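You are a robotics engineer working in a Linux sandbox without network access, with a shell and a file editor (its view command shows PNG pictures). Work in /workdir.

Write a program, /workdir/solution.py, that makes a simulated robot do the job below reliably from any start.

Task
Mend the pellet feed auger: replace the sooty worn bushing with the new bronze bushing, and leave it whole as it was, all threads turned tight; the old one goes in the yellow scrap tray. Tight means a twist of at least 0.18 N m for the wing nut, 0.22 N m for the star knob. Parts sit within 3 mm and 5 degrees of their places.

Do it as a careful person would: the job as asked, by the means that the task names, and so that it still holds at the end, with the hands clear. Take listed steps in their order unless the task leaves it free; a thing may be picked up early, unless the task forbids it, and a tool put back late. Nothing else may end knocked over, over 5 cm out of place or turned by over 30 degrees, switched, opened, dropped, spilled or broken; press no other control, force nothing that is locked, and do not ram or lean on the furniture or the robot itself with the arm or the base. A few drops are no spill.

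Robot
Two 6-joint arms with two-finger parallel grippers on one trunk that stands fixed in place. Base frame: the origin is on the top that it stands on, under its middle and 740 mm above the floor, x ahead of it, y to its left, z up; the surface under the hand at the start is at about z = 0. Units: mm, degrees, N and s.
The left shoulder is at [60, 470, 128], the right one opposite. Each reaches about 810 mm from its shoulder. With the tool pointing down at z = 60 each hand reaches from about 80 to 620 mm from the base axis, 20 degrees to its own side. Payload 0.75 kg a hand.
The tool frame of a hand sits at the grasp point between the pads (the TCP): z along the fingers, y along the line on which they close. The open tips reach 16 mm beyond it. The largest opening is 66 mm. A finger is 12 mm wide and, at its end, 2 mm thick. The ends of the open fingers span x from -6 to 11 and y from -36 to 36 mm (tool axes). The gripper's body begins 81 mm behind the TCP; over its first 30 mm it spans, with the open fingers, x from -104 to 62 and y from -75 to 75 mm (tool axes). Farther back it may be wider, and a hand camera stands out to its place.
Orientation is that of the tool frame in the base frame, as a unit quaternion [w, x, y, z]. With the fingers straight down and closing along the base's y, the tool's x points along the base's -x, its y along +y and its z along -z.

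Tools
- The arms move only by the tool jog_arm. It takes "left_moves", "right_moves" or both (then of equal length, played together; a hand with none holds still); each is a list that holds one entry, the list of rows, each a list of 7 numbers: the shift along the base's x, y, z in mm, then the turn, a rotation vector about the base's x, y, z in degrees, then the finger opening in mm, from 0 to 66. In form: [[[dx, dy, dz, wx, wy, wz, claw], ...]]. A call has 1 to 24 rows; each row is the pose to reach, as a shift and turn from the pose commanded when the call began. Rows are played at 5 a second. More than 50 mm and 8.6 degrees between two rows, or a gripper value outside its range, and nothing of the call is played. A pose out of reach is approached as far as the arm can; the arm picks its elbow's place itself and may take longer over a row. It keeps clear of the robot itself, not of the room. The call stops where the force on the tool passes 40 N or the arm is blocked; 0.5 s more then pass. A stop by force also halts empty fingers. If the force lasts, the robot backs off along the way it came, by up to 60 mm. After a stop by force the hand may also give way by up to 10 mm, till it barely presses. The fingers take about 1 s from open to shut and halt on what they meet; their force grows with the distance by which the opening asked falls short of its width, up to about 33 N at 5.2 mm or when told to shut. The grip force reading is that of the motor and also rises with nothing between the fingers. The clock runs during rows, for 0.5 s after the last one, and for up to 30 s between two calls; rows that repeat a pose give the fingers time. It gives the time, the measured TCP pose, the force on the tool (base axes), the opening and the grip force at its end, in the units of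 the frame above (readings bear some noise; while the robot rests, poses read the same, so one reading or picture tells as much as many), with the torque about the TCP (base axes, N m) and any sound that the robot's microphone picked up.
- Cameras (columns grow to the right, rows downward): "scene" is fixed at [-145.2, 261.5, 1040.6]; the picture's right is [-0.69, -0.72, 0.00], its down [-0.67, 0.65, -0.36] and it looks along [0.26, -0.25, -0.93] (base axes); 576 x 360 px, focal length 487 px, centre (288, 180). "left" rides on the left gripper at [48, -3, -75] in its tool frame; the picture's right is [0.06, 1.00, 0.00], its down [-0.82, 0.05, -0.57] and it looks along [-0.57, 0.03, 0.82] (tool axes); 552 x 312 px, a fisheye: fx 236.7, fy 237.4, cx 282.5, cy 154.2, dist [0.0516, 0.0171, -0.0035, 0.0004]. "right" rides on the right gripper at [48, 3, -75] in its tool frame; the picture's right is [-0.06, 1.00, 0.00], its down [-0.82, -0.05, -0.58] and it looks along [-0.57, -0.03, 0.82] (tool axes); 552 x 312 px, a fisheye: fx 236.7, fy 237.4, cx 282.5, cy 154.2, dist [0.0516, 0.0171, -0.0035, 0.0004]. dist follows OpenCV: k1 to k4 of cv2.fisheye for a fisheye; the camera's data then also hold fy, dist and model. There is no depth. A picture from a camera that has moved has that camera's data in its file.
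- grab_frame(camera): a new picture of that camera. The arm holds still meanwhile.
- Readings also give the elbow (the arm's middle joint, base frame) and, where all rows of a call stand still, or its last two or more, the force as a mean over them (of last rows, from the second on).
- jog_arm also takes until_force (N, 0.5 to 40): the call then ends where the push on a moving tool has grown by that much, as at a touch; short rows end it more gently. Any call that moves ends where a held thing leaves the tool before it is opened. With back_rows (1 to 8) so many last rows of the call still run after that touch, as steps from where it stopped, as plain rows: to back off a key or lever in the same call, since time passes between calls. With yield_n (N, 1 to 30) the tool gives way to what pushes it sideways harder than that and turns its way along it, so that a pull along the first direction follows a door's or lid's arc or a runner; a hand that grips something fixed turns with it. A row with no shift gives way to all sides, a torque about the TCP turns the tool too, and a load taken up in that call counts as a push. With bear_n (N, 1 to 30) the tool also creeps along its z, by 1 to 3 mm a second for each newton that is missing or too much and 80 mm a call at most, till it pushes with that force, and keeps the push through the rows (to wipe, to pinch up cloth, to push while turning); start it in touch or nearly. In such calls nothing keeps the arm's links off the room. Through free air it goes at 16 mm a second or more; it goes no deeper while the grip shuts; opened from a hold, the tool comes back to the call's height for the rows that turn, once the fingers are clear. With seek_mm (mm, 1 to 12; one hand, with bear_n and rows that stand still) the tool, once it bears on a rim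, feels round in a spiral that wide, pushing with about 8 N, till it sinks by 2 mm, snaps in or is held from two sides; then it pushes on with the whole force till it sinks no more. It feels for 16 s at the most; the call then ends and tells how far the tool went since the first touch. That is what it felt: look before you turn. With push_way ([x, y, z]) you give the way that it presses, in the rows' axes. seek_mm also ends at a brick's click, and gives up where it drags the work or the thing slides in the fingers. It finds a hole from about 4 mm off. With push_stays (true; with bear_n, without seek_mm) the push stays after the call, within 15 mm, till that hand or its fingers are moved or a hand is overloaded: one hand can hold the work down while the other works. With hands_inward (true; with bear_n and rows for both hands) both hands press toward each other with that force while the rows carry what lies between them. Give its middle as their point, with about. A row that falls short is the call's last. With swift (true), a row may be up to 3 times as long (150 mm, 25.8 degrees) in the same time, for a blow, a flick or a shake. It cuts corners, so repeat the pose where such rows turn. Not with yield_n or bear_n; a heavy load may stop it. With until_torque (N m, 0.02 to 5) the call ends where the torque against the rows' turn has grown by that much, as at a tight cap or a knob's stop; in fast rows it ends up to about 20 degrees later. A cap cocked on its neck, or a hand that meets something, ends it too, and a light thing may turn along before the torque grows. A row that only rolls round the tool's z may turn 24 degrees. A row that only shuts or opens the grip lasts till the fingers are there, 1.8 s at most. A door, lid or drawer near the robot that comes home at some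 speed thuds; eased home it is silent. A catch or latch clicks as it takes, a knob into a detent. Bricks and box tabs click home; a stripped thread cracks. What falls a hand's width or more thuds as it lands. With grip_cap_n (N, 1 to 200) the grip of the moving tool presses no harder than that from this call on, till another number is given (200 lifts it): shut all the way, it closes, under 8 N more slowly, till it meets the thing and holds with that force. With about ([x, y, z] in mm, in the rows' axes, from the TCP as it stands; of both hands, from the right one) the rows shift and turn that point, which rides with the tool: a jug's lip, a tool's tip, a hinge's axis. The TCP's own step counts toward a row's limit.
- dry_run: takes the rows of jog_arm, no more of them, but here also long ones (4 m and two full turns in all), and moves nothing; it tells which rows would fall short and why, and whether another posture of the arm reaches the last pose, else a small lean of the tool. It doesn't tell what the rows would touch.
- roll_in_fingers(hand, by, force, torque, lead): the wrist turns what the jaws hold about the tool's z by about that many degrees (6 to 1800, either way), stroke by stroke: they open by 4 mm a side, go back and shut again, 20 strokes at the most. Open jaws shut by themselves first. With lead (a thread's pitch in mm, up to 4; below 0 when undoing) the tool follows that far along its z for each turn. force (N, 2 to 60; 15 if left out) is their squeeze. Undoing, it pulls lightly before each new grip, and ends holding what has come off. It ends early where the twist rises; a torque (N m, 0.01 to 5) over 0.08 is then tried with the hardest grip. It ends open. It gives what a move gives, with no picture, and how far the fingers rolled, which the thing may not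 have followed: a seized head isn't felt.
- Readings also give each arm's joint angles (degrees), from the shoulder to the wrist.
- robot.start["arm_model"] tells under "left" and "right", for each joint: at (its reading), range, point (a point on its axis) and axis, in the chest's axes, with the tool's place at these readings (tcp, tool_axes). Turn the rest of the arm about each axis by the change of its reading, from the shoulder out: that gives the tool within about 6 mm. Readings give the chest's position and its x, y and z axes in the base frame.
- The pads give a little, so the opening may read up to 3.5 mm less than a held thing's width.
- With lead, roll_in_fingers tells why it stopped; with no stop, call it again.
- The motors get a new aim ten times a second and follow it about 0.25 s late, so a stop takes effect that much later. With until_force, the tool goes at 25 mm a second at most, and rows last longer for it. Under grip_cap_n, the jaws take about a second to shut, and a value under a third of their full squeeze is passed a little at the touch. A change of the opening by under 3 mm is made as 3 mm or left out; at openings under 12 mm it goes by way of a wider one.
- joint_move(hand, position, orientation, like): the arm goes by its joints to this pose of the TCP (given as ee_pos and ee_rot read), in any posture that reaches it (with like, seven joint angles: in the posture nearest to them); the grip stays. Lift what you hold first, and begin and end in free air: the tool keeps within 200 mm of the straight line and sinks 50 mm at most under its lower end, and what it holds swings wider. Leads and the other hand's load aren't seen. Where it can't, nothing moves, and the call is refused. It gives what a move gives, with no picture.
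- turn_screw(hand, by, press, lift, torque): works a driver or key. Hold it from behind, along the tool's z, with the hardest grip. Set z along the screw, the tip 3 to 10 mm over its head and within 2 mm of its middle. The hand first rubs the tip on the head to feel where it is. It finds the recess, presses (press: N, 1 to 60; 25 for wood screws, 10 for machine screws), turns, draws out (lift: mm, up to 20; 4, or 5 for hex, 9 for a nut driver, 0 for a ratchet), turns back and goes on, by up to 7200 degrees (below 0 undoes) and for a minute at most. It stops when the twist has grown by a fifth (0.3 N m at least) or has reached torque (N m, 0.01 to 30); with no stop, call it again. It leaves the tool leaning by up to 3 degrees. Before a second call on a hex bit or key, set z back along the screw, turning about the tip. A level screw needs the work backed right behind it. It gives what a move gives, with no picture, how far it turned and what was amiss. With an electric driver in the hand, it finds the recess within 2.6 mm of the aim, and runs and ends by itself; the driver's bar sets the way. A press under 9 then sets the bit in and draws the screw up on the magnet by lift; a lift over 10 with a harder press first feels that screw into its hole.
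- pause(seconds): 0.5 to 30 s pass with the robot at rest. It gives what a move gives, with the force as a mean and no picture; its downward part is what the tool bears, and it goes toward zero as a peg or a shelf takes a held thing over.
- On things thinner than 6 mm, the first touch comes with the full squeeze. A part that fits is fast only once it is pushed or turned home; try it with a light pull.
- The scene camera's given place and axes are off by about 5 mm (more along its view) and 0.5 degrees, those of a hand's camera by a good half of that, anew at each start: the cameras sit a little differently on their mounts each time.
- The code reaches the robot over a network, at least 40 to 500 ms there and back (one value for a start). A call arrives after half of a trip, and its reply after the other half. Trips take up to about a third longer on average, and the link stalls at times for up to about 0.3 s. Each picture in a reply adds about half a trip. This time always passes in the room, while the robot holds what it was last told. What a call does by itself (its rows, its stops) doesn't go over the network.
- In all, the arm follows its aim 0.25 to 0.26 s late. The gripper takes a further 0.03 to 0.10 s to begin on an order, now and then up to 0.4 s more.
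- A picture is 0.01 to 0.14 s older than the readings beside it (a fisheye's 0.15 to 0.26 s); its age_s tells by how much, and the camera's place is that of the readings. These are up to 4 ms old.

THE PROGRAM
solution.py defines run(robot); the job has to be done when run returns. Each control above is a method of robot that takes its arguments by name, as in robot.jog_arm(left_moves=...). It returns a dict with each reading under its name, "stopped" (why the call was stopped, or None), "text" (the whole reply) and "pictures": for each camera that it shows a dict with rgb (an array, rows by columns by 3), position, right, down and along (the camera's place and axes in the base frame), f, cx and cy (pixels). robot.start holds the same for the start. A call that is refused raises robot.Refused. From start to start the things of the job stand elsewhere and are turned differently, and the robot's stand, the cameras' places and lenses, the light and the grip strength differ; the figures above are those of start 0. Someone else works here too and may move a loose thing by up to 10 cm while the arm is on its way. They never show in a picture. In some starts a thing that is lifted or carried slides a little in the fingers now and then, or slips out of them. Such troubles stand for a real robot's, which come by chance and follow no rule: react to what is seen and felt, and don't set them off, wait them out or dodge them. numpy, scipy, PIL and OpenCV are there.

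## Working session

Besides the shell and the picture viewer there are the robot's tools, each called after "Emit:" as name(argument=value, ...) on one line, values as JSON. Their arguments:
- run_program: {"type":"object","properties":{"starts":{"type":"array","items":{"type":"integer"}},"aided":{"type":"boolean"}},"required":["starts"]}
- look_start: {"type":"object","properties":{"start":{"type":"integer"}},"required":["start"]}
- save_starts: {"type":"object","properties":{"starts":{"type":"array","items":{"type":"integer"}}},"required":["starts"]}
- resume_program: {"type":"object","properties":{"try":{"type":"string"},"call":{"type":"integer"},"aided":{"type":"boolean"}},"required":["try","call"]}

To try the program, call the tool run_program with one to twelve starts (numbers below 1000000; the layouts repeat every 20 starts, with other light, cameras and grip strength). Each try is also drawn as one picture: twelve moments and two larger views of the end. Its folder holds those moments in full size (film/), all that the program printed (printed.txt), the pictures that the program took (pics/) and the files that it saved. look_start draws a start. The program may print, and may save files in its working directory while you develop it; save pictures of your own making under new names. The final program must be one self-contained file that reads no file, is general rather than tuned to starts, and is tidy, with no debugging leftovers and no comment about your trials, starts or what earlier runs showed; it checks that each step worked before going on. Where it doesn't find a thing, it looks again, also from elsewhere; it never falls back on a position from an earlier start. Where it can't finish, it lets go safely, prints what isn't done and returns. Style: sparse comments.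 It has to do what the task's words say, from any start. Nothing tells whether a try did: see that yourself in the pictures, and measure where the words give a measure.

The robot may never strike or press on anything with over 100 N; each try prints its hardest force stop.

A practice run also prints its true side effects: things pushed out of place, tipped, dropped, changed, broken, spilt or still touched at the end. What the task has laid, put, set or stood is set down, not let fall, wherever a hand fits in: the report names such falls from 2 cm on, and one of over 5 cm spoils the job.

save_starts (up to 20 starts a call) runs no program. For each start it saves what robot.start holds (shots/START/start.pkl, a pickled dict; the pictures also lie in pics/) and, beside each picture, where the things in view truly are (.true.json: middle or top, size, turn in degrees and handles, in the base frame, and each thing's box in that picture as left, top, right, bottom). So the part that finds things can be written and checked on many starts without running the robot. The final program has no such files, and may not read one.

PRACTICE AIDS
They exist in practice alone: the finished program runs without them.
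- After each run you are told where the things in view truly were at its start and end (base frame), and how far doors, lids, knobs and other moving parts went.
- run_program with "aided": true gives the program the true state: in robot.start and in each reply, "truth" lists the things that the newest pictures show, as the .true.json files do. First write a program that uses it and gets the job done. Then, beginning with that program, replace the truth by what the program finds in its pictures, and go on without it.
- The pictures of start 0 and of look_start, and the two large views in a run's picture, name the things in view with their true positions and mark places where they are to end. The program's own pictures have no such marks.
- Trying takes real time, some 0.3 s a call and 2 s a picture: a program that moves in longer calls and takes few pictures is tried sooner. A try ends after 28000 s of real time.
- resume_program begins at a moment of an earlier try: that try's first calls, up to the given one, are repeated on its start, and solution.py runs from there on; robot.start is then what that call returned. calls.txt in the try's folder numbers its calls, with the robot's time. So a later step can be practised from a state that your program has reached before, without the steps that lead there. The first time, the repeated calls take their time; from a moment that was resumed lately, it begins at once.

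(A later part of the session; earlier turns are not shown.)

```bash
cd /workdir && cat src/10_geom.py src/20_vision.py src/30_model.py
```

```text
"""Mends the pellet feed auger: strips it, swaps the bushing and builds it up again."""
import cv2
import numpy as np
from scipy.spatial.transform import Rotation

X, Y, Z = np.eye(3)
DOWN = np.diag([-1.0, 1.0, -1.0])


def rot(w):
    return cv2.Rodrigues(np.radians(np.asarray(w, float)))[0]


def rotvec(R):
    return Rotation.from_matrix(R).as_rotvec(degrees=True)


def pose(R=np.eye(3), p=(0, 0, 0)):
    T = np.eye(4)
    T[:3, :3], T[:3, 3] = R, p
    return T


def inv(T):
    return pose(T[:3, :3].T, -T[:3, :3].T @ T[:3, 3])


def carry(T, P):
    return np.asarray(P, float) @ T[:3, :3].T + T[:3, 3]


def nudge(T, d):
    """T shifted by d[:3] and turned by d[3:] about its own origin, in its parent's axes."""
    return pose(rot(d[3:]) @ T[:3, :3], T[:3, 3] + d[:3])


def gap(A, B):
    """The nudge that takes B to A."""
    return np.r_[A[:3, 3] - B[:3, 3], rotvec(A[:3, :3] @ B[:3, :3].T)]


def raised(T, dz):
    return pose(T[:3, :3], T[:3, 3] + Z * dz)


def rolled(T, angle):
    return T @ pose(rot(Z * angle))


def upright(p, yaw=0.0):
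    return pose(rot(Z * yaw), p)


def hand_pose(p, yaw, lean=0.0):
    """Fingers down at p; a positive lean takes the wrist away from the camera's side."""
    return pose(rot(Z * yaw) @ rot(Y * lean) @ DOWN, p)


def yaw_of(T):
    return np.degrees(np.arctan2(-T[0, 1], T[1, 1]))


def tilt_of(T):
    return np.degrees(np.arccos(np.clip(T[2, 2], -1, 1)))


def wrap(a, period=360.0):
    return (a + period / 2) % period - period / 2


def norm(v):
    return float(np.linalg.norm(v))


class Chain:
    """The joint chain of one arm, as the motors read it."""

    def __init__(self, model, chest):
        self.live = [i for i, a in enumerate(model["axis"]) if norm(a) > 0.5]
        self.at = np.array(model["at"])[self.live]
        self.points = np.array(model["point"])[self.live] + chest
        axes = np.array(model["axis"])[self.live]
        self.axes = axes / np.linalg.norm(axes, axis=1)[:, None]
        self.limits = np.array(model["range"], float)[self.live]
        self.tool = pose(Rotation.from_matrix(np.array(model["tool_axes"]).T).as_matrix(), np.array(model["tcp"]) + chest)

    def links(self, q):
        """The tool's pose, and each joint's axis and a point on it."""
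        R, p, axes, points = np.eye(3), np.zeros(3), np.zeros((6, 3)), np.zeros((6, 3))
        for i, turn in enumerate(q - self.at):
            axes[i], points[i] = R @ self.axes[i], R @ self.points[i] + p
            R = R @ rot(self.axes[i] * turn)
            p = points[i] - R @ self.points[i]
        return pose(R, p) @ self.tool, axes, points

    def forward(self, q):
        return self.links(q)[0]

    def solve(self, goal, q):
        """Joint angles near q for the goal, or None."""
        q = np.array(q, float)
        for _ in range(25):
            T, axes, points = self.links(q)
            e = gap(goal, T)
            if np.abs(e).max() < 0.01:
                return q
            J = np.vstack([np.radians(np.cross(axes, T[:3, 3] - points).T), axes.T])
            step = np.linalg.solve(J.T @ J + 1e-4 * np.eye(6), J.T @ e)
            q += step * min(1.0, 25 / np.abs(step[:5]).max())
        return None


FINGER = np.array([(-34, 9, -72), (-22.4, 5.7, -40), (-2, 0, 16), (7.7, 0, 16), (7.7, 2.1, 16), (14.8, 17.4, -20),
                   (20, 19, -24), (20, 75, -24), (0, 95, -60), (-34, 60, -72)])
FINGER_EDGES = [((5.4, 0.06, 15.95), (-2.0, 0.06, 16.02), np.linspace(0.1, 0.75, 6)),
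                ((-2.0, 0.06, 16.02), (-22.45, 5.73, -40), np.linspace(0.08, 0.9, 22)),
                ((15.94, 19.81, -25), (7.72, 2.1, 16), np.linspace(0.25, 0.92, 16))]


class View:
    """One picture with its lens."""

    def __init__(self, picture):
        self.rgb = picture["rgb"]
        self.height, self.width = self.rgb.shape[:2]
        self.f = np.array([picture["f"], picture.get("fy", picture["f"])])
        self.c = np.array([picture["cx"], picture["cy"]]) - 0.5
        self.k = picture.get("dist")
        axes = np.array([picture["right"], picture["down"], picture["along"]]).T
        self.read = pose(Rotation.from_matrix(axes).as_matrix(), picture["position"])
        self.pose = self.read
        self.lab = cv2.GaussianBlur(cv2.cvtColor(self.rgb.astype(np.float32) / 255, cv2.COLOR_RGB2LAB), (0, 0), 0.6)
        self.masked = np.zeros((self.height, self.width), bool)

    def pixels(self, P, camera=None):
        C = carry(inv(self.pose if camera is None else camera), P)
        if self.k is None:
            return C[..., :2] / np.maximum(C[..., 2:], 1e-3) * self.f + self.c
        r = np.hypot(C[..., 0], C[..., 1]) + 1e-9
        t = np.arctan2(r, C[..., 2])
        return C[..., :2] * (t * self.stretch(t) / r)[..., None] * self.f + self.c

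    def stretch(self, t):
        t2, k = t * t, self.k
        return 1 + t2 * (k[0] + t2 * (k[1] + t2 * (k[2] + t2 * k[3])))

    def rays(self, uv):
        """Unit rays in the camera's own axes."""
        m = (np.asarray(uv, float) - self.c) / self.f
        r = np.hypot(m[..., 0], m[..., 1]) + 1e-9
        t = np.arctan(r)
        if self.k is not None:
            for _ in range(8):
                t = r / self.stretch(t)
        return np.concatenate([m * (np.sin(t) / r)[..., None], np.cos(t)[..., None]], -1)

    def on_level(self, uv, z):
        d = self.rays(uv) @ self.pose[:3, :3].T
        return self.pose[:3, 3] + d * ((z - self.pose[2, 3]) / np.minimum(d[..., 2:], -1e-3))

    def sample(self, uv, image=None):
        uv = np.atleast_2d(uv).astype(np.float32)
        flat = uv.reshape(-1, uv.shape[-2], 2)
        out = cv2.remap(self.lab if image is None else image, flat[..., 0], flat[..., 1], cv2.INTER_CUBIC,
                        borderMode=cv2.BORDER_REPLICATE)
        return out.reshape(uv.shape[:-1] + out.shape[2:])

    def clear(self, uv):
        i = np.round(uv).astype(int)
        ok = (i[..., 0] >= 0) & (i[..., 0] < self.width) & (i[..., 1] >= 0) & (i[..., 1] < self.height)
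        ok[ok] = ~self.masked[i[ok][:, 1], i[ok][:, 0]]
        return ok

    def mask_fingers(self, mount, opening):
        t = np.linspace(0, 1, 8, endpoint=False)[:, None, None]
        outline = (FINGER + t * (np.roll(FINGER, -1, 0) - FINGER)).transpose(1, 0, 2).reshape(-1, 3) + Y * opening / 2
        mask = np.zeros((self.height, self.width), np.uint8)
        for side in (-1, 1):
            cv2.fillPoly(mask, [np.round(self.pixels(outline * (1, side, 1), mount)).astype(np.int32)], 1)
        rows, cols = np.mgrid[:self.height, :self.width]
        mask[np.hypot(cols - self.c[0], rows - self.c[1]) > 1.13 * self.f[0]] = 1
        mask[[0, -1]] = 1
        self.masked = cv2.dilate(mask, np.ones((5, 5), np.uint8)) > 0

    def project_edges(self, P, along, camera):
        uv = self.pixels(P, camera)
        t = self.pixels(P + 0.2 * along, camera) - uv
        length = np.linalg.norm(t, axis=1) + 1e-9
        return uv, np.c_[t[:, 1], -t[:, 0]] / length[:, None], length * 5

    def edges_near(self, uv, normal, reach, rising=False):
        """Offsets and strengths of the three strongest edges along each normal."""
        t = np.arange(-reach - 1, reach + 1.1, 0.5)
        line = uv[:, None] + t[None, :, None] * normal[:, None]
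        side = np.c_[-normal[:, 1], normal[:, 0]][:, None]
        profile = sum(self.sample(line + k * side) for k in (-1, 0, 1)) / 3
        slope = profile[:, 2:] - profile[:, :-2]
        g = np.maximum(slope[..., 0], 0) if rising else np.linalg.norm(slope, axis=2)
        a, b, c = g[:, :-2], g[:, 1:-1], g[:, 2:]
        peak = np.where((b > a) & (b >= c), b, 0)
        offset = t[2:-2] + 0.25 * (a - c) / np.minimum(a - 2 * b + c, -1e-6)
        best = np.argsort(-peak, 1)[:, :3]
        return np.take_along_axis(offset, best, 1), np.take_along_axis(peak, best, 1)

    def best_shift(self, uv, normal, reach):
        """The picture shift that lays these edges on the most contrast."""
        gx, gy = (cv2.Sobel(self.lab, cv2.CV_32F, i, 1 - i) / 8 for i in (1, 0))
        bins = np.round(np.arctan2(normal[:, 1], normal[:, 0]) / np.pi * 12).astype(int) % 12
        size = 2 * reach + 1
        score = np.zeros((size, size))
        for k in np.unique(bins):
            c, s = np.cos(k * np.pi / 12), np.sin(k * np.pi / 12)
            g = np.clip(np.linalg.norm(gx * c + gy * s, axis=2) - np.linalg.norm(gy * c - gx * s, axis=2), 0, None)
            g = np.where(self.masked, 0.1, g / (g + 2)).astype(np.float32)
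            g = np.pad(cv2.GaussianBlur(g, (0, 0), 1.5), reach, constant_values=0.1)
            for x, y in np.round(uv[bins == k]).astype(int):
                score += g[y:y + size, x:x + size]
        y, x = np.unravel_index(score.argmax(), score.shape)
        return np.array([x - reach, y - reach])


class Solid:
    """An upright prism: a round one, or one over a polygon. Plain solids hide edges but offer none."""

    def __init__(self, z0, z1, centre=(0, 0), radius=None, outline=None, plain=False, bore=0.0, rims=(0, 1), uprights=True):
        self.z, self.centre, self.radius, self.bore = (z0, z1), np.array(centre, float), radius, bore
        self.outline = None if outline is None else np.array(outline, float) + self.centre
        self.plain, self.rims, self.uprights = plain, rims, uprights

    def edges(self, eye, step):
        points, along = [], []

        def line(a, b):
            a, b = np.array(a, float), np.array(b, float)
            n = max(1, round(norm(b - a) / step))
            points.append(a + (np.arange(n)[:, None] + 0.5) / n * (b - a))
            along.append(np.tile((b - a) / norm(b - a), (n, 1)))

        def circle(radius, z):
            a = np.linspace(0, 2 * np.pi, max(12, int(2 * np.pi * radius / step)), endpoint=False)
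            points.append(np.c_[self.centre + radius * np.c_[np.cos(a), np.sin(a)], 0 * a + z])
            along.append(np.c_[-np.sin(a), np.cos(a), 0 * a])

        for z in (self.z[i] for i in self.rims):
            if self.outline is None:
                circle(self.radius, z)
            else:
                for a, b in zip(self.outline, np.roll(self.outline, -1, 0)):
                    line((*a, z), (*b, z))
        if self.bore:
            circle(self.bore, self.z[int(eye[2] > self.z[0])])
        corners = self.outline
        if corners is None:
            d = eye[:2] - self.centre
            a = np.arctan2(d[1], d[0]) + np.array([-1, 1]) * np.arccos(min(1, self.radius / (norm(d) + 1e-6)))
            corners = self.centre + self.radius * np.c_[np.cos(a), np.sin(a)]
        for c in corners if self.uprights else ():
            line((*c, self.z[0]), (*c, self.z[1]))
        return np.vstack(points), np.vstack(along)

    def points(self, step=6.0):
        """Points all over its walls and its top."""
        if self.outline is None:
            a = np.linspace(0, 2 * np.pi, max(8, int(2 * np.pi * self.radius / step)), endpoint=False)
            rim = self.centre + self.radius * np.c_[np.cos(a), np.sin(a)]
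        else:
            rim = np.vstack([np.linspace(a, b, 1 + int(norm(b - a) / step), endpoint=False)
                             for a, b in zip(self.outline, np.roll(self.outline, -1, 0))])
        top = np.mgrid[rim[:, 0].min():rim[:, 0].max():step * 1.5, rim[:, 1].min():rim[:, 1].max():step * 1.5].reshape(2, -1).T
        if self.outline is None:
            top = top[np.linalg.norm(top - self.centre, axis=1) < self.radius]
        levels = np.linspace(*self.z, 2 + int((self.z[1] - self.z[0]) / step / 2))
        return np.vstack([np.c_[xy, np.full(len(xy), z)] for xy, z in [(top, self.z[1]), *((rim, z) for z in levels)]])

    def hides(self, P, eye, skin=0.3):
        D = eye - P
        D = np.where(np.abs(D) < 1e-6, 1e-6, D)
        a, b = (self.z[0] + skin - P[:, 2]) / D[:, 2], (self.z[1] - skin - P[:, 2]) / D[:, 2]
        near, far = np.maximum(np.minimum(a, b), 0), np.minimum(np.maximum(a, b), 1)
        if self.radius is None:
            a = (self.outline.min(0) + skin - P[:, :2]) / D[:, :2]
            b = (self.outline.max(0) - skin - P[:, :2]) / D[:, :2]
            return np.minimum(far, np.maximum(a, b).min(1)) > np.maximum(near, np.minimum(a, b).max(1))
        o = P[:, :2] - self.centre
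        A, B = (D[:, :2] ** 2).sum(1), (o * D[:, :2]).sum(1)
        root = np.sqrt(np.maximum(B * B - A * ((o * o).sum(1) - (self.radius - skin) ** 2), 0))
        return np.minimum(far, (root - B) / A) > np.maximum(near, (-root - B) / A)


class Wire:
    """An edge that hides nothing."""

    plain = False

    def __init__(self, points):
        self.points = np.array(points, float)

    def edges(self, eye, step):
        along = np.gradient(self.points, axis=0)
        return self.points, along / np.linalg.norm(along, axis=1)[:, None]

    def hides(self, P, eye, skin):
        return np.zeros(len(P), bool)


def ring(radius, z0, z1, centre=(0, 0), **options):
    """A round solid of which only the top rim shows."""
    return Solid(z0, z1, centre, radius, rims=(1,), uprights=False, **options)


def block(x0, x1, y0, y1, z0, z1, **options):
    return Solid(z0, z1, outline=[(x0, y0), (x1, y0), (x1, y1), (x0, y1)], **options)


def lobed(count, radius, depth, points):
    a = np.linspace(0, 2 * np.pi, count * points, endpoint=False)
    return (radius - depth * (1 - np.cos(count * a)) / 2)[:, None] * np.c_[np.cos(a), np.sin(a)]


def seen_edges(view, solids, camera, others=(), step=2.0):
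    """Edge points of the solids that this camera sees; others are (solids, their pose in the same frame)."""
    eye = camera[:3, 3]
    P, along = (np.vstack(a) for a in zip(*(s.edges(eye, step) for s in solids if not s.plain)))
    uv, normal, length = view.project_edges(P, along, camera)
    ok = view.clear(uv) & (length > 0.2)
    for shape, T in [(solids, np.eye(4)), *others]:
        local, local_eye = carry(inv(T), P), carry(inv(T), eye)
        for s in shape:
            ok &= ~s.hides(local, local_eye, 0.3 if shape is solids else -0.5)
    return P[ok], along[ok]


def fit_edges(view, edges, camera_at, prior, reaches, noise=1.2, rising=False):
    """Fits the parameters d of camera_at(d) so that edges(camera) meet the picture's.

    Gives d, its covariance, the share of edge points that were met, and their number."""
    d, weight = np.zeros(len(prior)), np.linalg.inv(prior)
    spread, share, count = prior, 0.0, 0
    for reach in reaches:
        camera = camera_at(d)
        P, along = edges(camera)
        if len(P) < 8:
            return d, prior, 0.0, 0
        uv, normal, _ = view.project_edges(P, along, camera)
        offset, strength = view.edges_near(uv, normal, reach, rising)
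        w = np.clip((strength - 1) / 5, 0, 1) / (1 + (offset / max(reach / 3, 0.6)) ** 2) ** 2
        e, w = offset[np.arange(len(P)), w.argmax(1)], w.max(1)
        J = np.array([((view.pixels(P, camera_at(d + 0.01 * unit)) - uv) * normal).sum(1) * 100 for unit in np.eye(len(d))]).T
        spread = np.linalg.inv(J.T @ (J * w[:, None]) / noise ** 2 + weight)
        d = d + spread @ (J.T @ (w * e) / noise ** 2 - weight @ d)
        share, count = float(np.mean((np.abs(e) < 0.9) & (w > 0.08))), len(P)
    return d, spread, share, count


def fit_part(view, shape, guess, spread, reaches, others=(), camera=None, step=1.5):
    """The pose near the guess at which the shape's edges meet the picture's, and the share that do."""
    camera = view.pose if camera is None else camera
    around = [(solids, inv(guess) @ T) for solids, T in others]
    d, _, share, _ = fit_edges(view, lambda eye: seen_edges(view, shape, eye, around, step),
                               lambda d: inv(nudge(guess, d)) @ camera, spread, reaches, 0.8)
    return nudge(guess, d), share


def cloud(solids):
    return np.vstack([s.points() for s in solids])


class Kind:
    """How a part looks and is held: pinch is the pads' height over its foot, period the turn between like grips."""

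    def __init__(self, edges, bulk, pinch, width, period, pitch=0.0, travel=0.0, tumbles=1):
        self.edges, self.bulk, self.points = edges, bulk, cloud(bulk)
        self.low, self.high = self.points.min(0), self.points.max(0)
        self.pinch, self.width, self.period, self.pitch, self.travel = pinch, width, period, pitch, travel
        self.open = min(66.0, width + 20)
        # How it can rest on the table: upright, on its side and upside down.
        self.rests = [np.eye(4), pose(rot(Y * 90), (-pinch, 0, self.high[0])), pose(rot(Y * 180), Z * self.high[2])][:tumbles]


PADS = 12.0  # how far beyond the TCP the pads pinch
# The auger's frame: origin on the table under the shaft, x along the plate. Its chute may be on either side.
STUD = 55.0
STUD_TOP, SHOULDER, SHAFT_TOP = 128.0, 136.0, 164.0
HOUSING = [block(-85.4, 85.4, -60.3, 60.3, 0, 4), Solid(4, 80, radius=30.5, rims=()), block(-70, 70, -36, 36, 80, 94),
           block(-23.1, 23.1, -74.5, 74.5, 20, 61.3, plain=True), ring(10.4, 93, 94),
           *(ring(4.7, 4, 9.5, (70.2 * i, 45.2 * j)) for i in (-1, 1) for j in (-1, 1)),
           *(ring(6.85, 94, 106, (STUD * i, 0)) for i in (-1, 1)),
           *(Solid(106, STUD_TOP, (STUD * i, 0), 3, plain=True) for i in (-1, 1)),
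           Solid(94, SHOULDER, radius=6, plain=True), Solid(SHOULDER, SHAFT_TOP, radius=4, plain=True)]
HOUSING_POINTS = cloud(HOUSING)
SEATED_PLATE = block(-70, 70, -20, 20, 106, 116)
TRAY = [block(-65, 65, -50, -45, 0, 25), block(-65, 65, 45, 50, 0, 25), block(-65, -60, -50, 50, 0, 25), block(60, 65, -50, 50, 0, 25)]
TRAY_POINTS = cloud(TRAY)
TRAY_FLOOR = 4.0
ROBOT_POINTS = np.vstack([cloud([Solid(0, 30, radius=45), Solid(0, 150, radius=25)]),
                          *(Solid(0, z, (60, y), r).points(10) for y in (-470, 470) for z, r in ((30, 100), (170, 50)))])
# How each is spotted from afar: a colour, the level and half sizes of its patch, and the shape.
AUGER_MARK = "red", 113, (70, 20), HOUSING + [SEATED_PLATE]
TRAY_MARK = "yellow", 15, (65, 50), TRAY

ARC = np.radians(np.linspace(20, 170, 12))
BUSHING = Kind([Solid(12, 24, radius=17, bore=6.4), Solid(0, 12, radius=10, rims=(0,))],
               [Solid(12, 24, radius=17), Solid(0, 12, radius=10)], 19, 32, 15, tumbles=3)
PLATE = Kind([block(-70, 70, -20, 20, 0, 10), ring(6.8, 0, 10), *(ring(3.45, 0, 10, (STUD * i, 0)) for i in (-1, 1))],
             [block(-70, 70, -20, 20, 0, 10)], 5.5, 39.5, 180)
NUT = Kind([ring(7.04, 0, 11, bore=3.1),
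            *(Wire(np.c_[i * (12 + 5.1 * np.cos(ARC)), 0 * ARC + 1.76 * j, 13.6 + 6.2 * np.sin(ARC)]) for i in (-1, 1) for j in (-1, 1))],
           [Solid(0, 11, radius=7), block(-17, 17, -2, 2, 4, 20)], 7.5, 12.5, 180, pitch=1.0, travel=6.3)
GEAR = Kind([ring(24, 0, 14, outline=lobed(24, 28, 3.6, 2), bore=4.3)], [Solid(0, 14, radius=28)], 6, 53.2, 15, tumbles=2)
KNOB = Kind([ring(14, 15, 28.5, outline=lobed(6, 16.85, 3.05, 10)), Solid(0, 15, radius=8, plain=True)],
            [Solid(15, 28.5, radius=17), Solid(0, 15, radius=8)], 20.5, 30, 60, pitch=1.25, travel=8.0, tumbles=3)


class Part:
    """One part. Its pose is in the auger's frame while it is on its pin, else in the base frame, or None if not known."""

    def __init__(self, name, kind, seat, gates, colour=None, pinned=True):
        self.name, self.kind, self.seat, self.gates, self.colour = name, kind, upright(seat), gates, colour
        self.pinned, self.pose, self.last_seen = pinned, self.seat if pinned else None, None

    def rest(self):
        return round(tilt_of(self.pose) / 90)

    def lose(self, T):
        self.pinned, self.pose, self.last_seen = False, None, T[:3, 3]


def hold_on(kind, turn, lean, along=0.0):
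    """A hand's pose in the part's frame."""
    height = kind.pinch + (abs(lean) / 15 if abs(lean) < 60 else -2.5 * (abs(lean) > 110))
    return hand_pose((along, 0, height), turn, lean) @ pose(p=(0, 0, -PADS))
```

```bash
cd /workdir && cat src/40_robot.py src/50_plan.py
```

```text
class Trouble(Exception):
    pass


class Calibration:
    """Kalman filter for the auger's place and, per arm, joint offsets, camera mount, base and local error."""

    def __init__(self):
        arm = np.r_[0.6, 0.6, 0.6, 2.5, 2.5, 2.5, [3.0] * 3, [0.35] * 3, [1.5] * 3, [0.4] * 3, [0.1] * 3]
        self.x = np.zeros(3 + 2 * len(arm))
        self.P = np.diag(np.r_[1.0, 1.0, 1.0, arm, arm] ** 2)
        self.first = {"left": 3, "right": 3 + len(arm)}
        self.local_spread = arm[15:] ** 2

    def auger(self, x=None):
        x = self.x if x is None else x
        return upright((x[0], x[1], 0), x[2])

    def suppose(self, T):
        """Starts anew from a rough place of the auger."""
        self.x[:3] = *T[:2, 3], yaw_of(T)
        self.P[:3], self.P[:, :3] = 0, 0
        self.P[:3, :3] = np.diag([15.0, 15.0, 5.0]) ** 2

    def age(self, hand, distance):
        """The local error fades as the hand moves on."""
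        i = np.arange(15, 21) + self.first[hand]
        keep = np.exp(-distance / 150)
        self.x[i] *= keep
        self.P[i] *= keep
        self.P[:, i] *= keep
        self.P[i, i] += (1 - keep ** 2) * self.local_spread + self.local_spread * 0.05

    def observe(self, predict, fit):
        """predict(x) gives a camera pose; fit(pose, covariance) gives its correction and covariance, or None."""
        T = predict(self.x)
        H = np.array([gap(predict(self.x + 0.01 * unit), T) * 100 for unit in np.eye(len(self.x))]).T
        S = H @ self.P @ H.T + np.diag([0.1] * 3 + [0.03] * 3) ** 2
        found = fit(T, S)
        if found is None:
            return False
        d, spread = found
        K = self.P @ H.T @ np.linalg.inv(S)
        step = K @ d
        self.x = self.x + step
        self.x = self.x + K @ (H @ step - gap(predict(self.x), T))
        self.P = self.P - K @ (S - spread) @ K.T
        return True


class Arm:
    """One arm, moved in true poses: the readings corrected by the calibration."""

    # Short of the robot's own body, of the stretched elbow and of the wrist's flip.
    LIMITS = np.array([(-75.3, 75.3), (-100, 68), (27, 170), (-120, 120), (9, 123.5), (-171, 171)])
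    HOME = np.array([0.0, -12, 80, 0, 112, 0])
    EASE = np.array([2.0, 5, 15, 10, 10, 10])
    FRICTION = np.array([0.15, 0.25, 0.55, 0.22, 0.28, 0.25])

    def __init__(self, robot, name, calibration):
        self.robot, self.name, self.cal = robot, name, calibration
        start = robot.start
        self.chain = Chain(start["arm_model"][name], np.array(start["chest position"]))
        self.shoulder = self.chain.points[1]
        self.side = np.sign(self.shoulder[1])
        self.take(start)
        self.lens = inv(self.chain.forward(self.q)) @ View(start["pictures"][name]).read
        self.claw = 66.0
        self.learned = np.zeros((2, 6))
        self.lag = self.band(self.q).mean(0)
        self.adrift, self.calibrated = True, False
        self.load, self.grasp = None, None
        self.last_look = self.tool

    def take(self, reply):
        w, x, y, z = reply[self.name + "_ee_rot"]
        read = pose(Rotation.from_quat([x, y, z, w]).as_matrix(), reply[self.name + "_ee_pos"])
        coarse = np.array(reply[self.name + "_joint angles"])[self.chain.live]
        fine = self.chain.solve(read, coarse)
        self.q = coarse if fine is None else fine
        self.opening = reply[self.name + "_opening"]
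        self.twist = -np.dot(reply[self.name + "_torque"], read[:3, 2])
        return reply

    def errors(self, x=None):
        first = self.cal.first[self.name]
        return (self.cal.x if x is None else x)[first:first + 21]

    def tool_at(self, q, x=None):
        e = self.errors(x)
        return nudge(self.chain.forward(q + e[:6]), e[15:] + np.r_[e[12:15], 0, 0, 0])

    def mount(self, x=None):
        return nudge(self.lens, self.errors(x)[6:12])

    @property
    def tool(self):
        return self.tool_at(self.q)

    def joints(self, goal, q):
        """The joint readings near q that put the true tool at the goal, or None."""
        e = self.errors()
        q = self.chain.solve(nudge(goal, -e[15:] - np.r_[e[12:15], 0, 0, 0]), q + e[:6])
        return None if q is None else q - e[:6]

    def reach(self, goal, spare=0.0):
        """As joints, but from anywhere and only within the limits."""
        out = goal[:3, 3] - 200 * goal[:3, 2] - self.shoulder
        swing = np.degrees(np.arctan2(-self.side * out[1], out[0]))
        if norm(out) > 620 or abs(swing) > 80:
            return None
        q = self.joints(goal, np.array([swing, 10, 70, 0, 100, 0]))
        if q is None:
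            return None
        q[5] = wrap(q[5])
        return q if self.strain(q) <= 1 + spare else None

    def strain(self, q):
        """0 well within the joints' limits, 1 at the nearest one."""
        return max(0.0, (1 - np.minimum(q - self.LIMITS[:, 0], self.LIMITS[:, 1] - q) / self.EASE).max())

    def band(self, q):
        """Command less reading of each joint as it turns down and as it turns up: its sag, less and plus its friction."""
        T, axes, points = self.chain.links(q)
        masses, load = np.array([points[2], points[4], T[:3, 3]]), np.zeros(6)
        for i in (1, 2):
            load[i] = axes[i] @ np.cross((0.6, 0.6, 0.4) @ (masses - points[i]), Z) / 500
        friction = self.FRICTION + (0, 0.5 * abs(load[1]), 0, 0, 0, 0)
        return 0.92 * load + np.array([-friction, friction]) + self.learned

    def send(self, rows, claw=None, **options):
        """Plays rows and keeps track of how far the command leads the joints."""
        claws = np.broadcast_to(self.claw if claw is None else claw, len(rows))
        poses = [np.eye(4), *(nudge(np.eye(4), row) for row in rows)]
        if any(norm(d[:3]) > 49 or norm(d[3:]) > 8.4 for d in map(gap, poses[1:], poses)):
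            options["swift"] = True
        moves = [[float(v) for v in (*row, c)] for row, c in zip(rows, claws)]
        aim = nudge(self.chain.forward(self.q + self.lag), rows[-1])
        reply = self.take(self.robot.jog_arm(**{self.name + "_moves": [moves]}, **options))
        self.claw = float(claws[-1])
        q = self.chain.solve(aim, self.q)
        if q is None or reply["stopped"]:
            self.lag, self.adrift = self.band(self.q).mean(0), True
        else:
            self.lag = q - self.q
        return reply

    def resync(self):
        """In free air: orders the pose that the arm is in, so that the command is known again."""
        aim = self.q + self.band(self.q).mean(0)
        T = self.chain.forward(aim)
        x, y, z, w = Rotation.from_matrix(T[:3, :3]).as_quat().tolist()
        try:
            self.take(self.robot.joint_move(hand=self.name, position=T[:3, 3].tolist(), orientation=[w, x, y, z]))
        except self.robot.Refused:
            return
        self.lag, self.adrift = aim - self.q, False

    def rest(self, seconds=0.5):
        before = self.q
        self.take(self.robot.pause(seconds=seconds))
        self.lag = self.lag + before - self.q

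    def play(self, targets, claw=None, eager=1.0, learn=0.0, **options):
        """Plays joint targets, each joint led by its friction in the way that it goes. In free air it can learn that lead."""
        start, q, rows = self.chain.forward(self.q + self.lag), self.q, []
        low, high = self.band(q)
        way = np.clip(2 * (self.lag - low) / np.maximum(high - low, 0.1) - 1, -1, 1)
        for new in targets:
            way = np.clip(way + (new - q) * 14, -1, 1)
            q = new
            low, high = self.band(q)
            rows.append(gap(self.chain.forward(q + (low + high + (high - low) * way * eager) / 2), start))
        reply = self.send(rows, claw, **options)
        if learn and not self.adrift:
            shares = np.clip([0.5 - way, 0.5 + way], 0, 1)
            self.learned = np.clip(self.learned + learn * shares * np.clip(q - self.q, -0.5, 0.5), -0.7, 0.7)
        return reply

    def follow(self, goals, claw=None, **options):
        targets = [self.q]
        for goal in goals:
            targets.append(self.joints(goal, targets[-1]))
            if targets[-1] is None:
                raise Trouble("a pose is out of reach")
        return self.play(targets[1:], claw, **options)

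    def move(self, goal, speed=15.0, claw=None, **options):
        """Goes straight to the goal, by so many mm a row."""
        here = self.tool
        d = gap(goal, here)
        n = int(np.clip(np.ceil(max(norm(d[:3]) / speed, norm(d[3:]) / 7)), 1, 24))
        return self.follow([nudge(here, d * (i + 1) / n) for i in range(n)], claw, **options)

    def travel(self, goal, claw=None):
        """Goes straight in joint space, with a soft start and end."""
        shift = norm(self.tool_at(goal)[:3, 3] - self.tool[:3, 3])
        n = int(np.clip(np.ceil(max(shift / 30, np.abs(goal - self.q)[:5].max() / 6, abs(goal - self.q)[5] / 13)), 1, 24))
        t = np.arange(1, n + 1) / n
        return self.play(self.q + (t - 0.4 * np.sin(2 * np.pi * t) / (2 * np.pi))[:, None] * (goal - self.q), claw, learn=0.25)

    def settle(self, goal, side=0.7, height=1.5, tries=3):
        for _ in range(tries):
            e = gap(goal, self.tool)
            if norm(e[:2]) < side and abs(e[2]) < height and norm(e[3:]) < 1:
                return
            self.move(goal, 8, learn=0.6)

    def approach(self, goal, speed=10.0, side=0.8, height=1.0):
        self.move(goal, speed, learn=0.6)
        self.settle(goal, side, height)

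    def grip(self, claw):
        return self.send([np.zeros(6)], claw)

    def look(self):
        self.rest()
        view = View(self.robot.grab_frame(camera=self.name)["pictures"][self.name])
        q = self.chain.solve(view.read @ inv(self.lens), self.q)
        view.q, view.opening = self.q if q is None else q, self.opening
        moved = gap(self.tool, self.last_look)
        self.cal.age(self.name, norm(moved[:3]) + norm(moved[3:]))
        self.last_look = self.tool
        self.place(view)
        return view

    def camera(self, view, x=None):
        return self.tool_at(view.q, x) @ self.mount(x)

    def place(self, view):
        view.pose = self.camera(view)
        view.tool = self.tool_at(view.q)
        view.mask_fingers(self.mount(), view.opening)

    def fit_fingers(self, view):
        """Finds the camera's true place on the hand from the outline of the open fingers."""
        points, along = [], []
        for side in (-1, 1):
            for a, b, t in FINGER_EDGES:
                a, b = ((np.array(v) + Y * view.opening / 2) * (1, side, 1) for v in (a, b))
                points.append(a + t[:, None] * (b - a))
                along.append(np.tile(-side * (b - a) / norm(b - a), (len(t), 1)))
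        edges = np.vstack(points), np.vstack(along)

        def fit(T, S):
            d, spread, share, _ = fit_edges(view, lambda _: edges, lambda d: nudge(T, d), S,
                                            (20, 20, 14, 10, 6, 4, 3, 2, 2), 0.6, rising=True)
            return (d, spread + np.diag([0.15] * 3 + [0.0] * 3) ** 2) if share > 0.6 else None

        ok = self.cal.observe(self.mount, fit)
        self.place(view)
        return ok

    def fit_auger(self, view, shape, others=(), wide=False, guess=None):
        """Corrects the calibration by the auger's edges; others are (solids, pose in the auger's frame)."""
        def edges(camera):
            return seen_edges(view, shape, camera, others, 2.5)

        def fit(T, S):
            start = T if guess is None else guess
            for reach in (32, 6) if wide else ():
                P, along = edges(start)
                if len(P) < 60:
                    return None
                uv, normal, _ = view.project_edges(P, along, start)
                middle = np.median(uv, 0)
                turn = np.cross(view.rays(middle + view.best_shift(uv, normal, reach)), view.rays(middle))
                start = start @ pose(rot(np.degrees(turn)))
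            reaches = (9, 9, 7, 7, 5, 5, 4, 3, 3, 2, 2, 2) if wide else (4, 3, 3, 2, 2)
            d, spread, view.share, view.count = fit_edges(view, edges, lambda d: nudge(start, d), S, reaches)
            return (gap(nudge(start, d), T), spread) if view.share > 0.55 and view.count > 60 else None

        view.share = view.count = 0
        ok = self.cal.observe(lambda x: inv(self.cal.auger(x)) @ self.camera(view, x), fit)
        self.place(view)
        return ok


LEANS = (0, 6, -6, 12, -12, 18, -18, 24, -24, 30, -30, 36, -36, 42, -42)
HAND_BOXES = [((-104, -75, -135), (62, 75, -81)), ((20, -25, -100), (66, 25, -62)), ((-55, -55, -245), (55, 55, -135))]
HAND_CORNERS = np.array([(x, y, high[2]) for low, high in HAND_BOXES for x in (low[0], high[0]) for y in (low[1], high[1])])
STROKE_OPEN = 45.0


def outside(P, low, high):
    return np.maximum(np.subtract(low, P), P - high).max(1)


def clearance(tool, opening, points, kind=None, grasp=None):
    """How far the hand, and what it holds, stays from the points and the hand's body from the table."""
    near = points[np.abs(points - tool[:3, 3] + 110 * tool[:3, 2]).max(1) < 200]
    room = carry(tool, HAND_CORNERS)[:, 2].min() - 8
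    if carry(tool, [(x, y * opening / 2, 16) for x in (-2, 7.7) for y in (-1, 1)])[:, 2].min() < -1:
        return 0.0
    if len(near):
        P = carry(inv(tool), near)
        x, y, back = P[:, 0], np.abs(P[:, 1]) - opening / 2, 16 - P[:, 2]
        fingers = np.max([-2 - 0.365 * back - x, x - 7.7 - 0.2 * back, -y, y - 2.1 - 0.43 * back, -back, back - 97], 0)
        room = min(room, fingers.min(), *(outside(P, *box).min() - 5 for box in HAND_BOXES))
        if kind is not None:
            room = min(room, outside(carry(inv(grasp), P), kind.low, kind.high).min())
    return room


def forearm_clearance(arm, q, points):
    tall = points[points[:, 2] > 110]
    elbow, wrist = arm.chain.links(q)[2][[2, 4]]
    t = np.clip((tall - wrist) @ (elbow - wrist) / norm(elbow - wrist) ** 2, 0, 1)
    return np.linalg.norm(tall - wrist - t[:, None] * (elbow - wrist), axis=1).min(initial=500) - 45


def hump(lean, share):
    """How far a leaning hand rises on its way back, so that the lower finger stays clear."""
    return 0.45 * abs(lean) * np.sin(np.pi * share)


def lean_of(tool):
    return 180 - tilt_of(tool)


class Planner:
    """Rates poses and ways of one arm among obstacle points."""

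    def __init__(self, arm, points):
        self.arm, self.points, self.known = arm, points, {}

    def cost(self, tool, opening, rise, strokes=False):
        """What it costs to work at this pose and rise from it, or inf; strokes turn half a round from here."""
        key = (*np.round(tool[:3] * (100, 100, 100, 1)).ravel(), opening, rise, strokes)
            self.known[key] = self.rate(tool, opening, rise, strokes)

    def rate(self, tool, opening, rise, strokes):
        arm, strain, room = self.arm, 0.0, 12.0
        for dz in (rise, 0):
            q = arm.reach(raised(tool, dz))
            if q is None:
                return np.inf
            strain = max(strain, arm.strain(q))
        if strokes:
            far = arm.joints(rolled(tool, 90), q)
            if far is None or abs(2 * far[5] - q[5]) > arm.LIMITS[5, 1]:
                return np.inf
        poses = [(raised(tool, dz), opening) for dz in np.linspace(0, rise, 4)]
        if strokes:
            poses += [(raised(rolled(tool, 180 * t), hump(lean_of(tool), t)), STROKE_OPEN) for t in np.linspace(0, 1, 13)]
        for T, gape in poses:
            room = min(room, clearance(T, gape, self.points))
            if room < 0.5:
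                return np.inf
        room = min(room, forearm_clearance(arm, q, self.points))
        return strain + 1.5 * (1 - room / 12) + abs(q[5]) / 600 if room > 0.5 else np.inf

    def placing(self, kind, grasp, places, bound=np.inf):
        """The cheapest of the places, (extra cost, pose, rise) in rising cost, for a part held so."""
        best = bound, None
        for extra, place, rise in places:
            if extra >= best[0]:
                break
            cost = extra + self.cost(place @ inv(grasp), kind.open, rise, kind.pitch > 0 and place[2, 3] > 100)
            if cost < best[0]:
                best = cost, place
        return best

    def hold(self, kind, source, rise, places, strokes=False, step=15):
        """The cheapest hold on a part at source with which it also gets to one of the places, or None."""
        if not places:
            return None
        best, slant = (np.inf, None), (tilt_of(source) + tilt_of(places[0][1])) / 2
        turns = range(0, 360, step if strokes or kind.period == 15 else kind.period)
        for lean in LEANS:
            for along in (0, 20, -20, 35, -35) if kind is PLATE else (0,):
                base = abs(lean) / 9 + 0.4 * (lean < 0) + abs(along) / 15
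                if base >= best[0]:
                    continue
                if slant < 20:
                    holds = [hold_on(kind, turn, lean, along) for turn in turns]
                else:
                    holds = [hold_on(kind, 0, lean - slant), hold_on(kind, 180, lean + slant)]
                costs = [base + self.cost(source @ hold, kind.open, rise, strokes) for hold in holds]
                for i in np.argsort(costs)[:4]:
                    if costs[i] < best[0]:
                        cost, place = self.placing(kind, inv(holds[i]), places, best[0] - costs[i])
                        if place is not None:
                            best = costs[i] + cost, holds[i]
        if best[1] is None and step > 5 and slant < 20 and (strokes or kind is BUSHING):
            return self.hold(kind, source, rise, places, strokes, 5)
        return best[1]

    def lifted(self, q, height):
        """The joints for the same pose at that height, or as near to it as the arm gets."""
        tool = self.arm.tool_at(q)
        if tool[2, 3] > height - 10:
            return q
        inward = (self.arm.shoulder - tool[:3, 3] + 200 * tool[:3, 2]) * (1, 1, 0)
        for step in (0, 20, 40, 70, 100, 140, -40, -80):
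            T = raised(pose(tool[:3, :3], tool[:3, 3] + inward / norm(inward) * step), height - tool[2, 3])
            new = self.arm.reach(T, spare=max(0, self.arm.strain(q) - 1) + 0.2)
            if new is not None:
                new[5] = q[5] + wrap(new[5] - q[5])
                return new
        return q

    def room_at(self, q, opening):
        arm = self.arm
        tool, kind = arm.tool_at(q), arm.load and arm.load.kind
        lowest = carry(tool @ arm.grasp, kind.points)[:, 2].min() if kind else tool[2, 3] - 16
        return min(lowest, clearance(tool, opening, self.points, kind, arm.grasp), forearm_clearance(arm, q, self.points))

    def route(self, goal, opening):
        """Joint poses that lead to the goal over everything in between."""
        start, best = self.arm.q, (-np.inf, None)
        wanted = min(20, self.room_at(start, opening) - 1, self.room_at(goal, opening) - 1)
        for height in (0, 130, 180, 230, 280, 330):
            stops = [start, self.lifted(start, height), self.lifted(goal, height), goal]
            legs = [(a, b) for a, b in zip(stops, stops[1:]) if a is not b]
            way = np.vstack([np.linspace(a, b, 2 + int((np.abs(b - a) * (1, 1, 1, 0.5, 0.5, 0.2)).max() / 1.2)) for a, b in legs])
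            room = min(self.room_at(q, opening) for q in way)
            if room > best[0]:
                best = room, [b for _, b in legs]
            if room >= wanted:
                break
        if best[0] < min(wanted, 2):
            raise Trouble("no clear way for the arm")
        return best[1]
```

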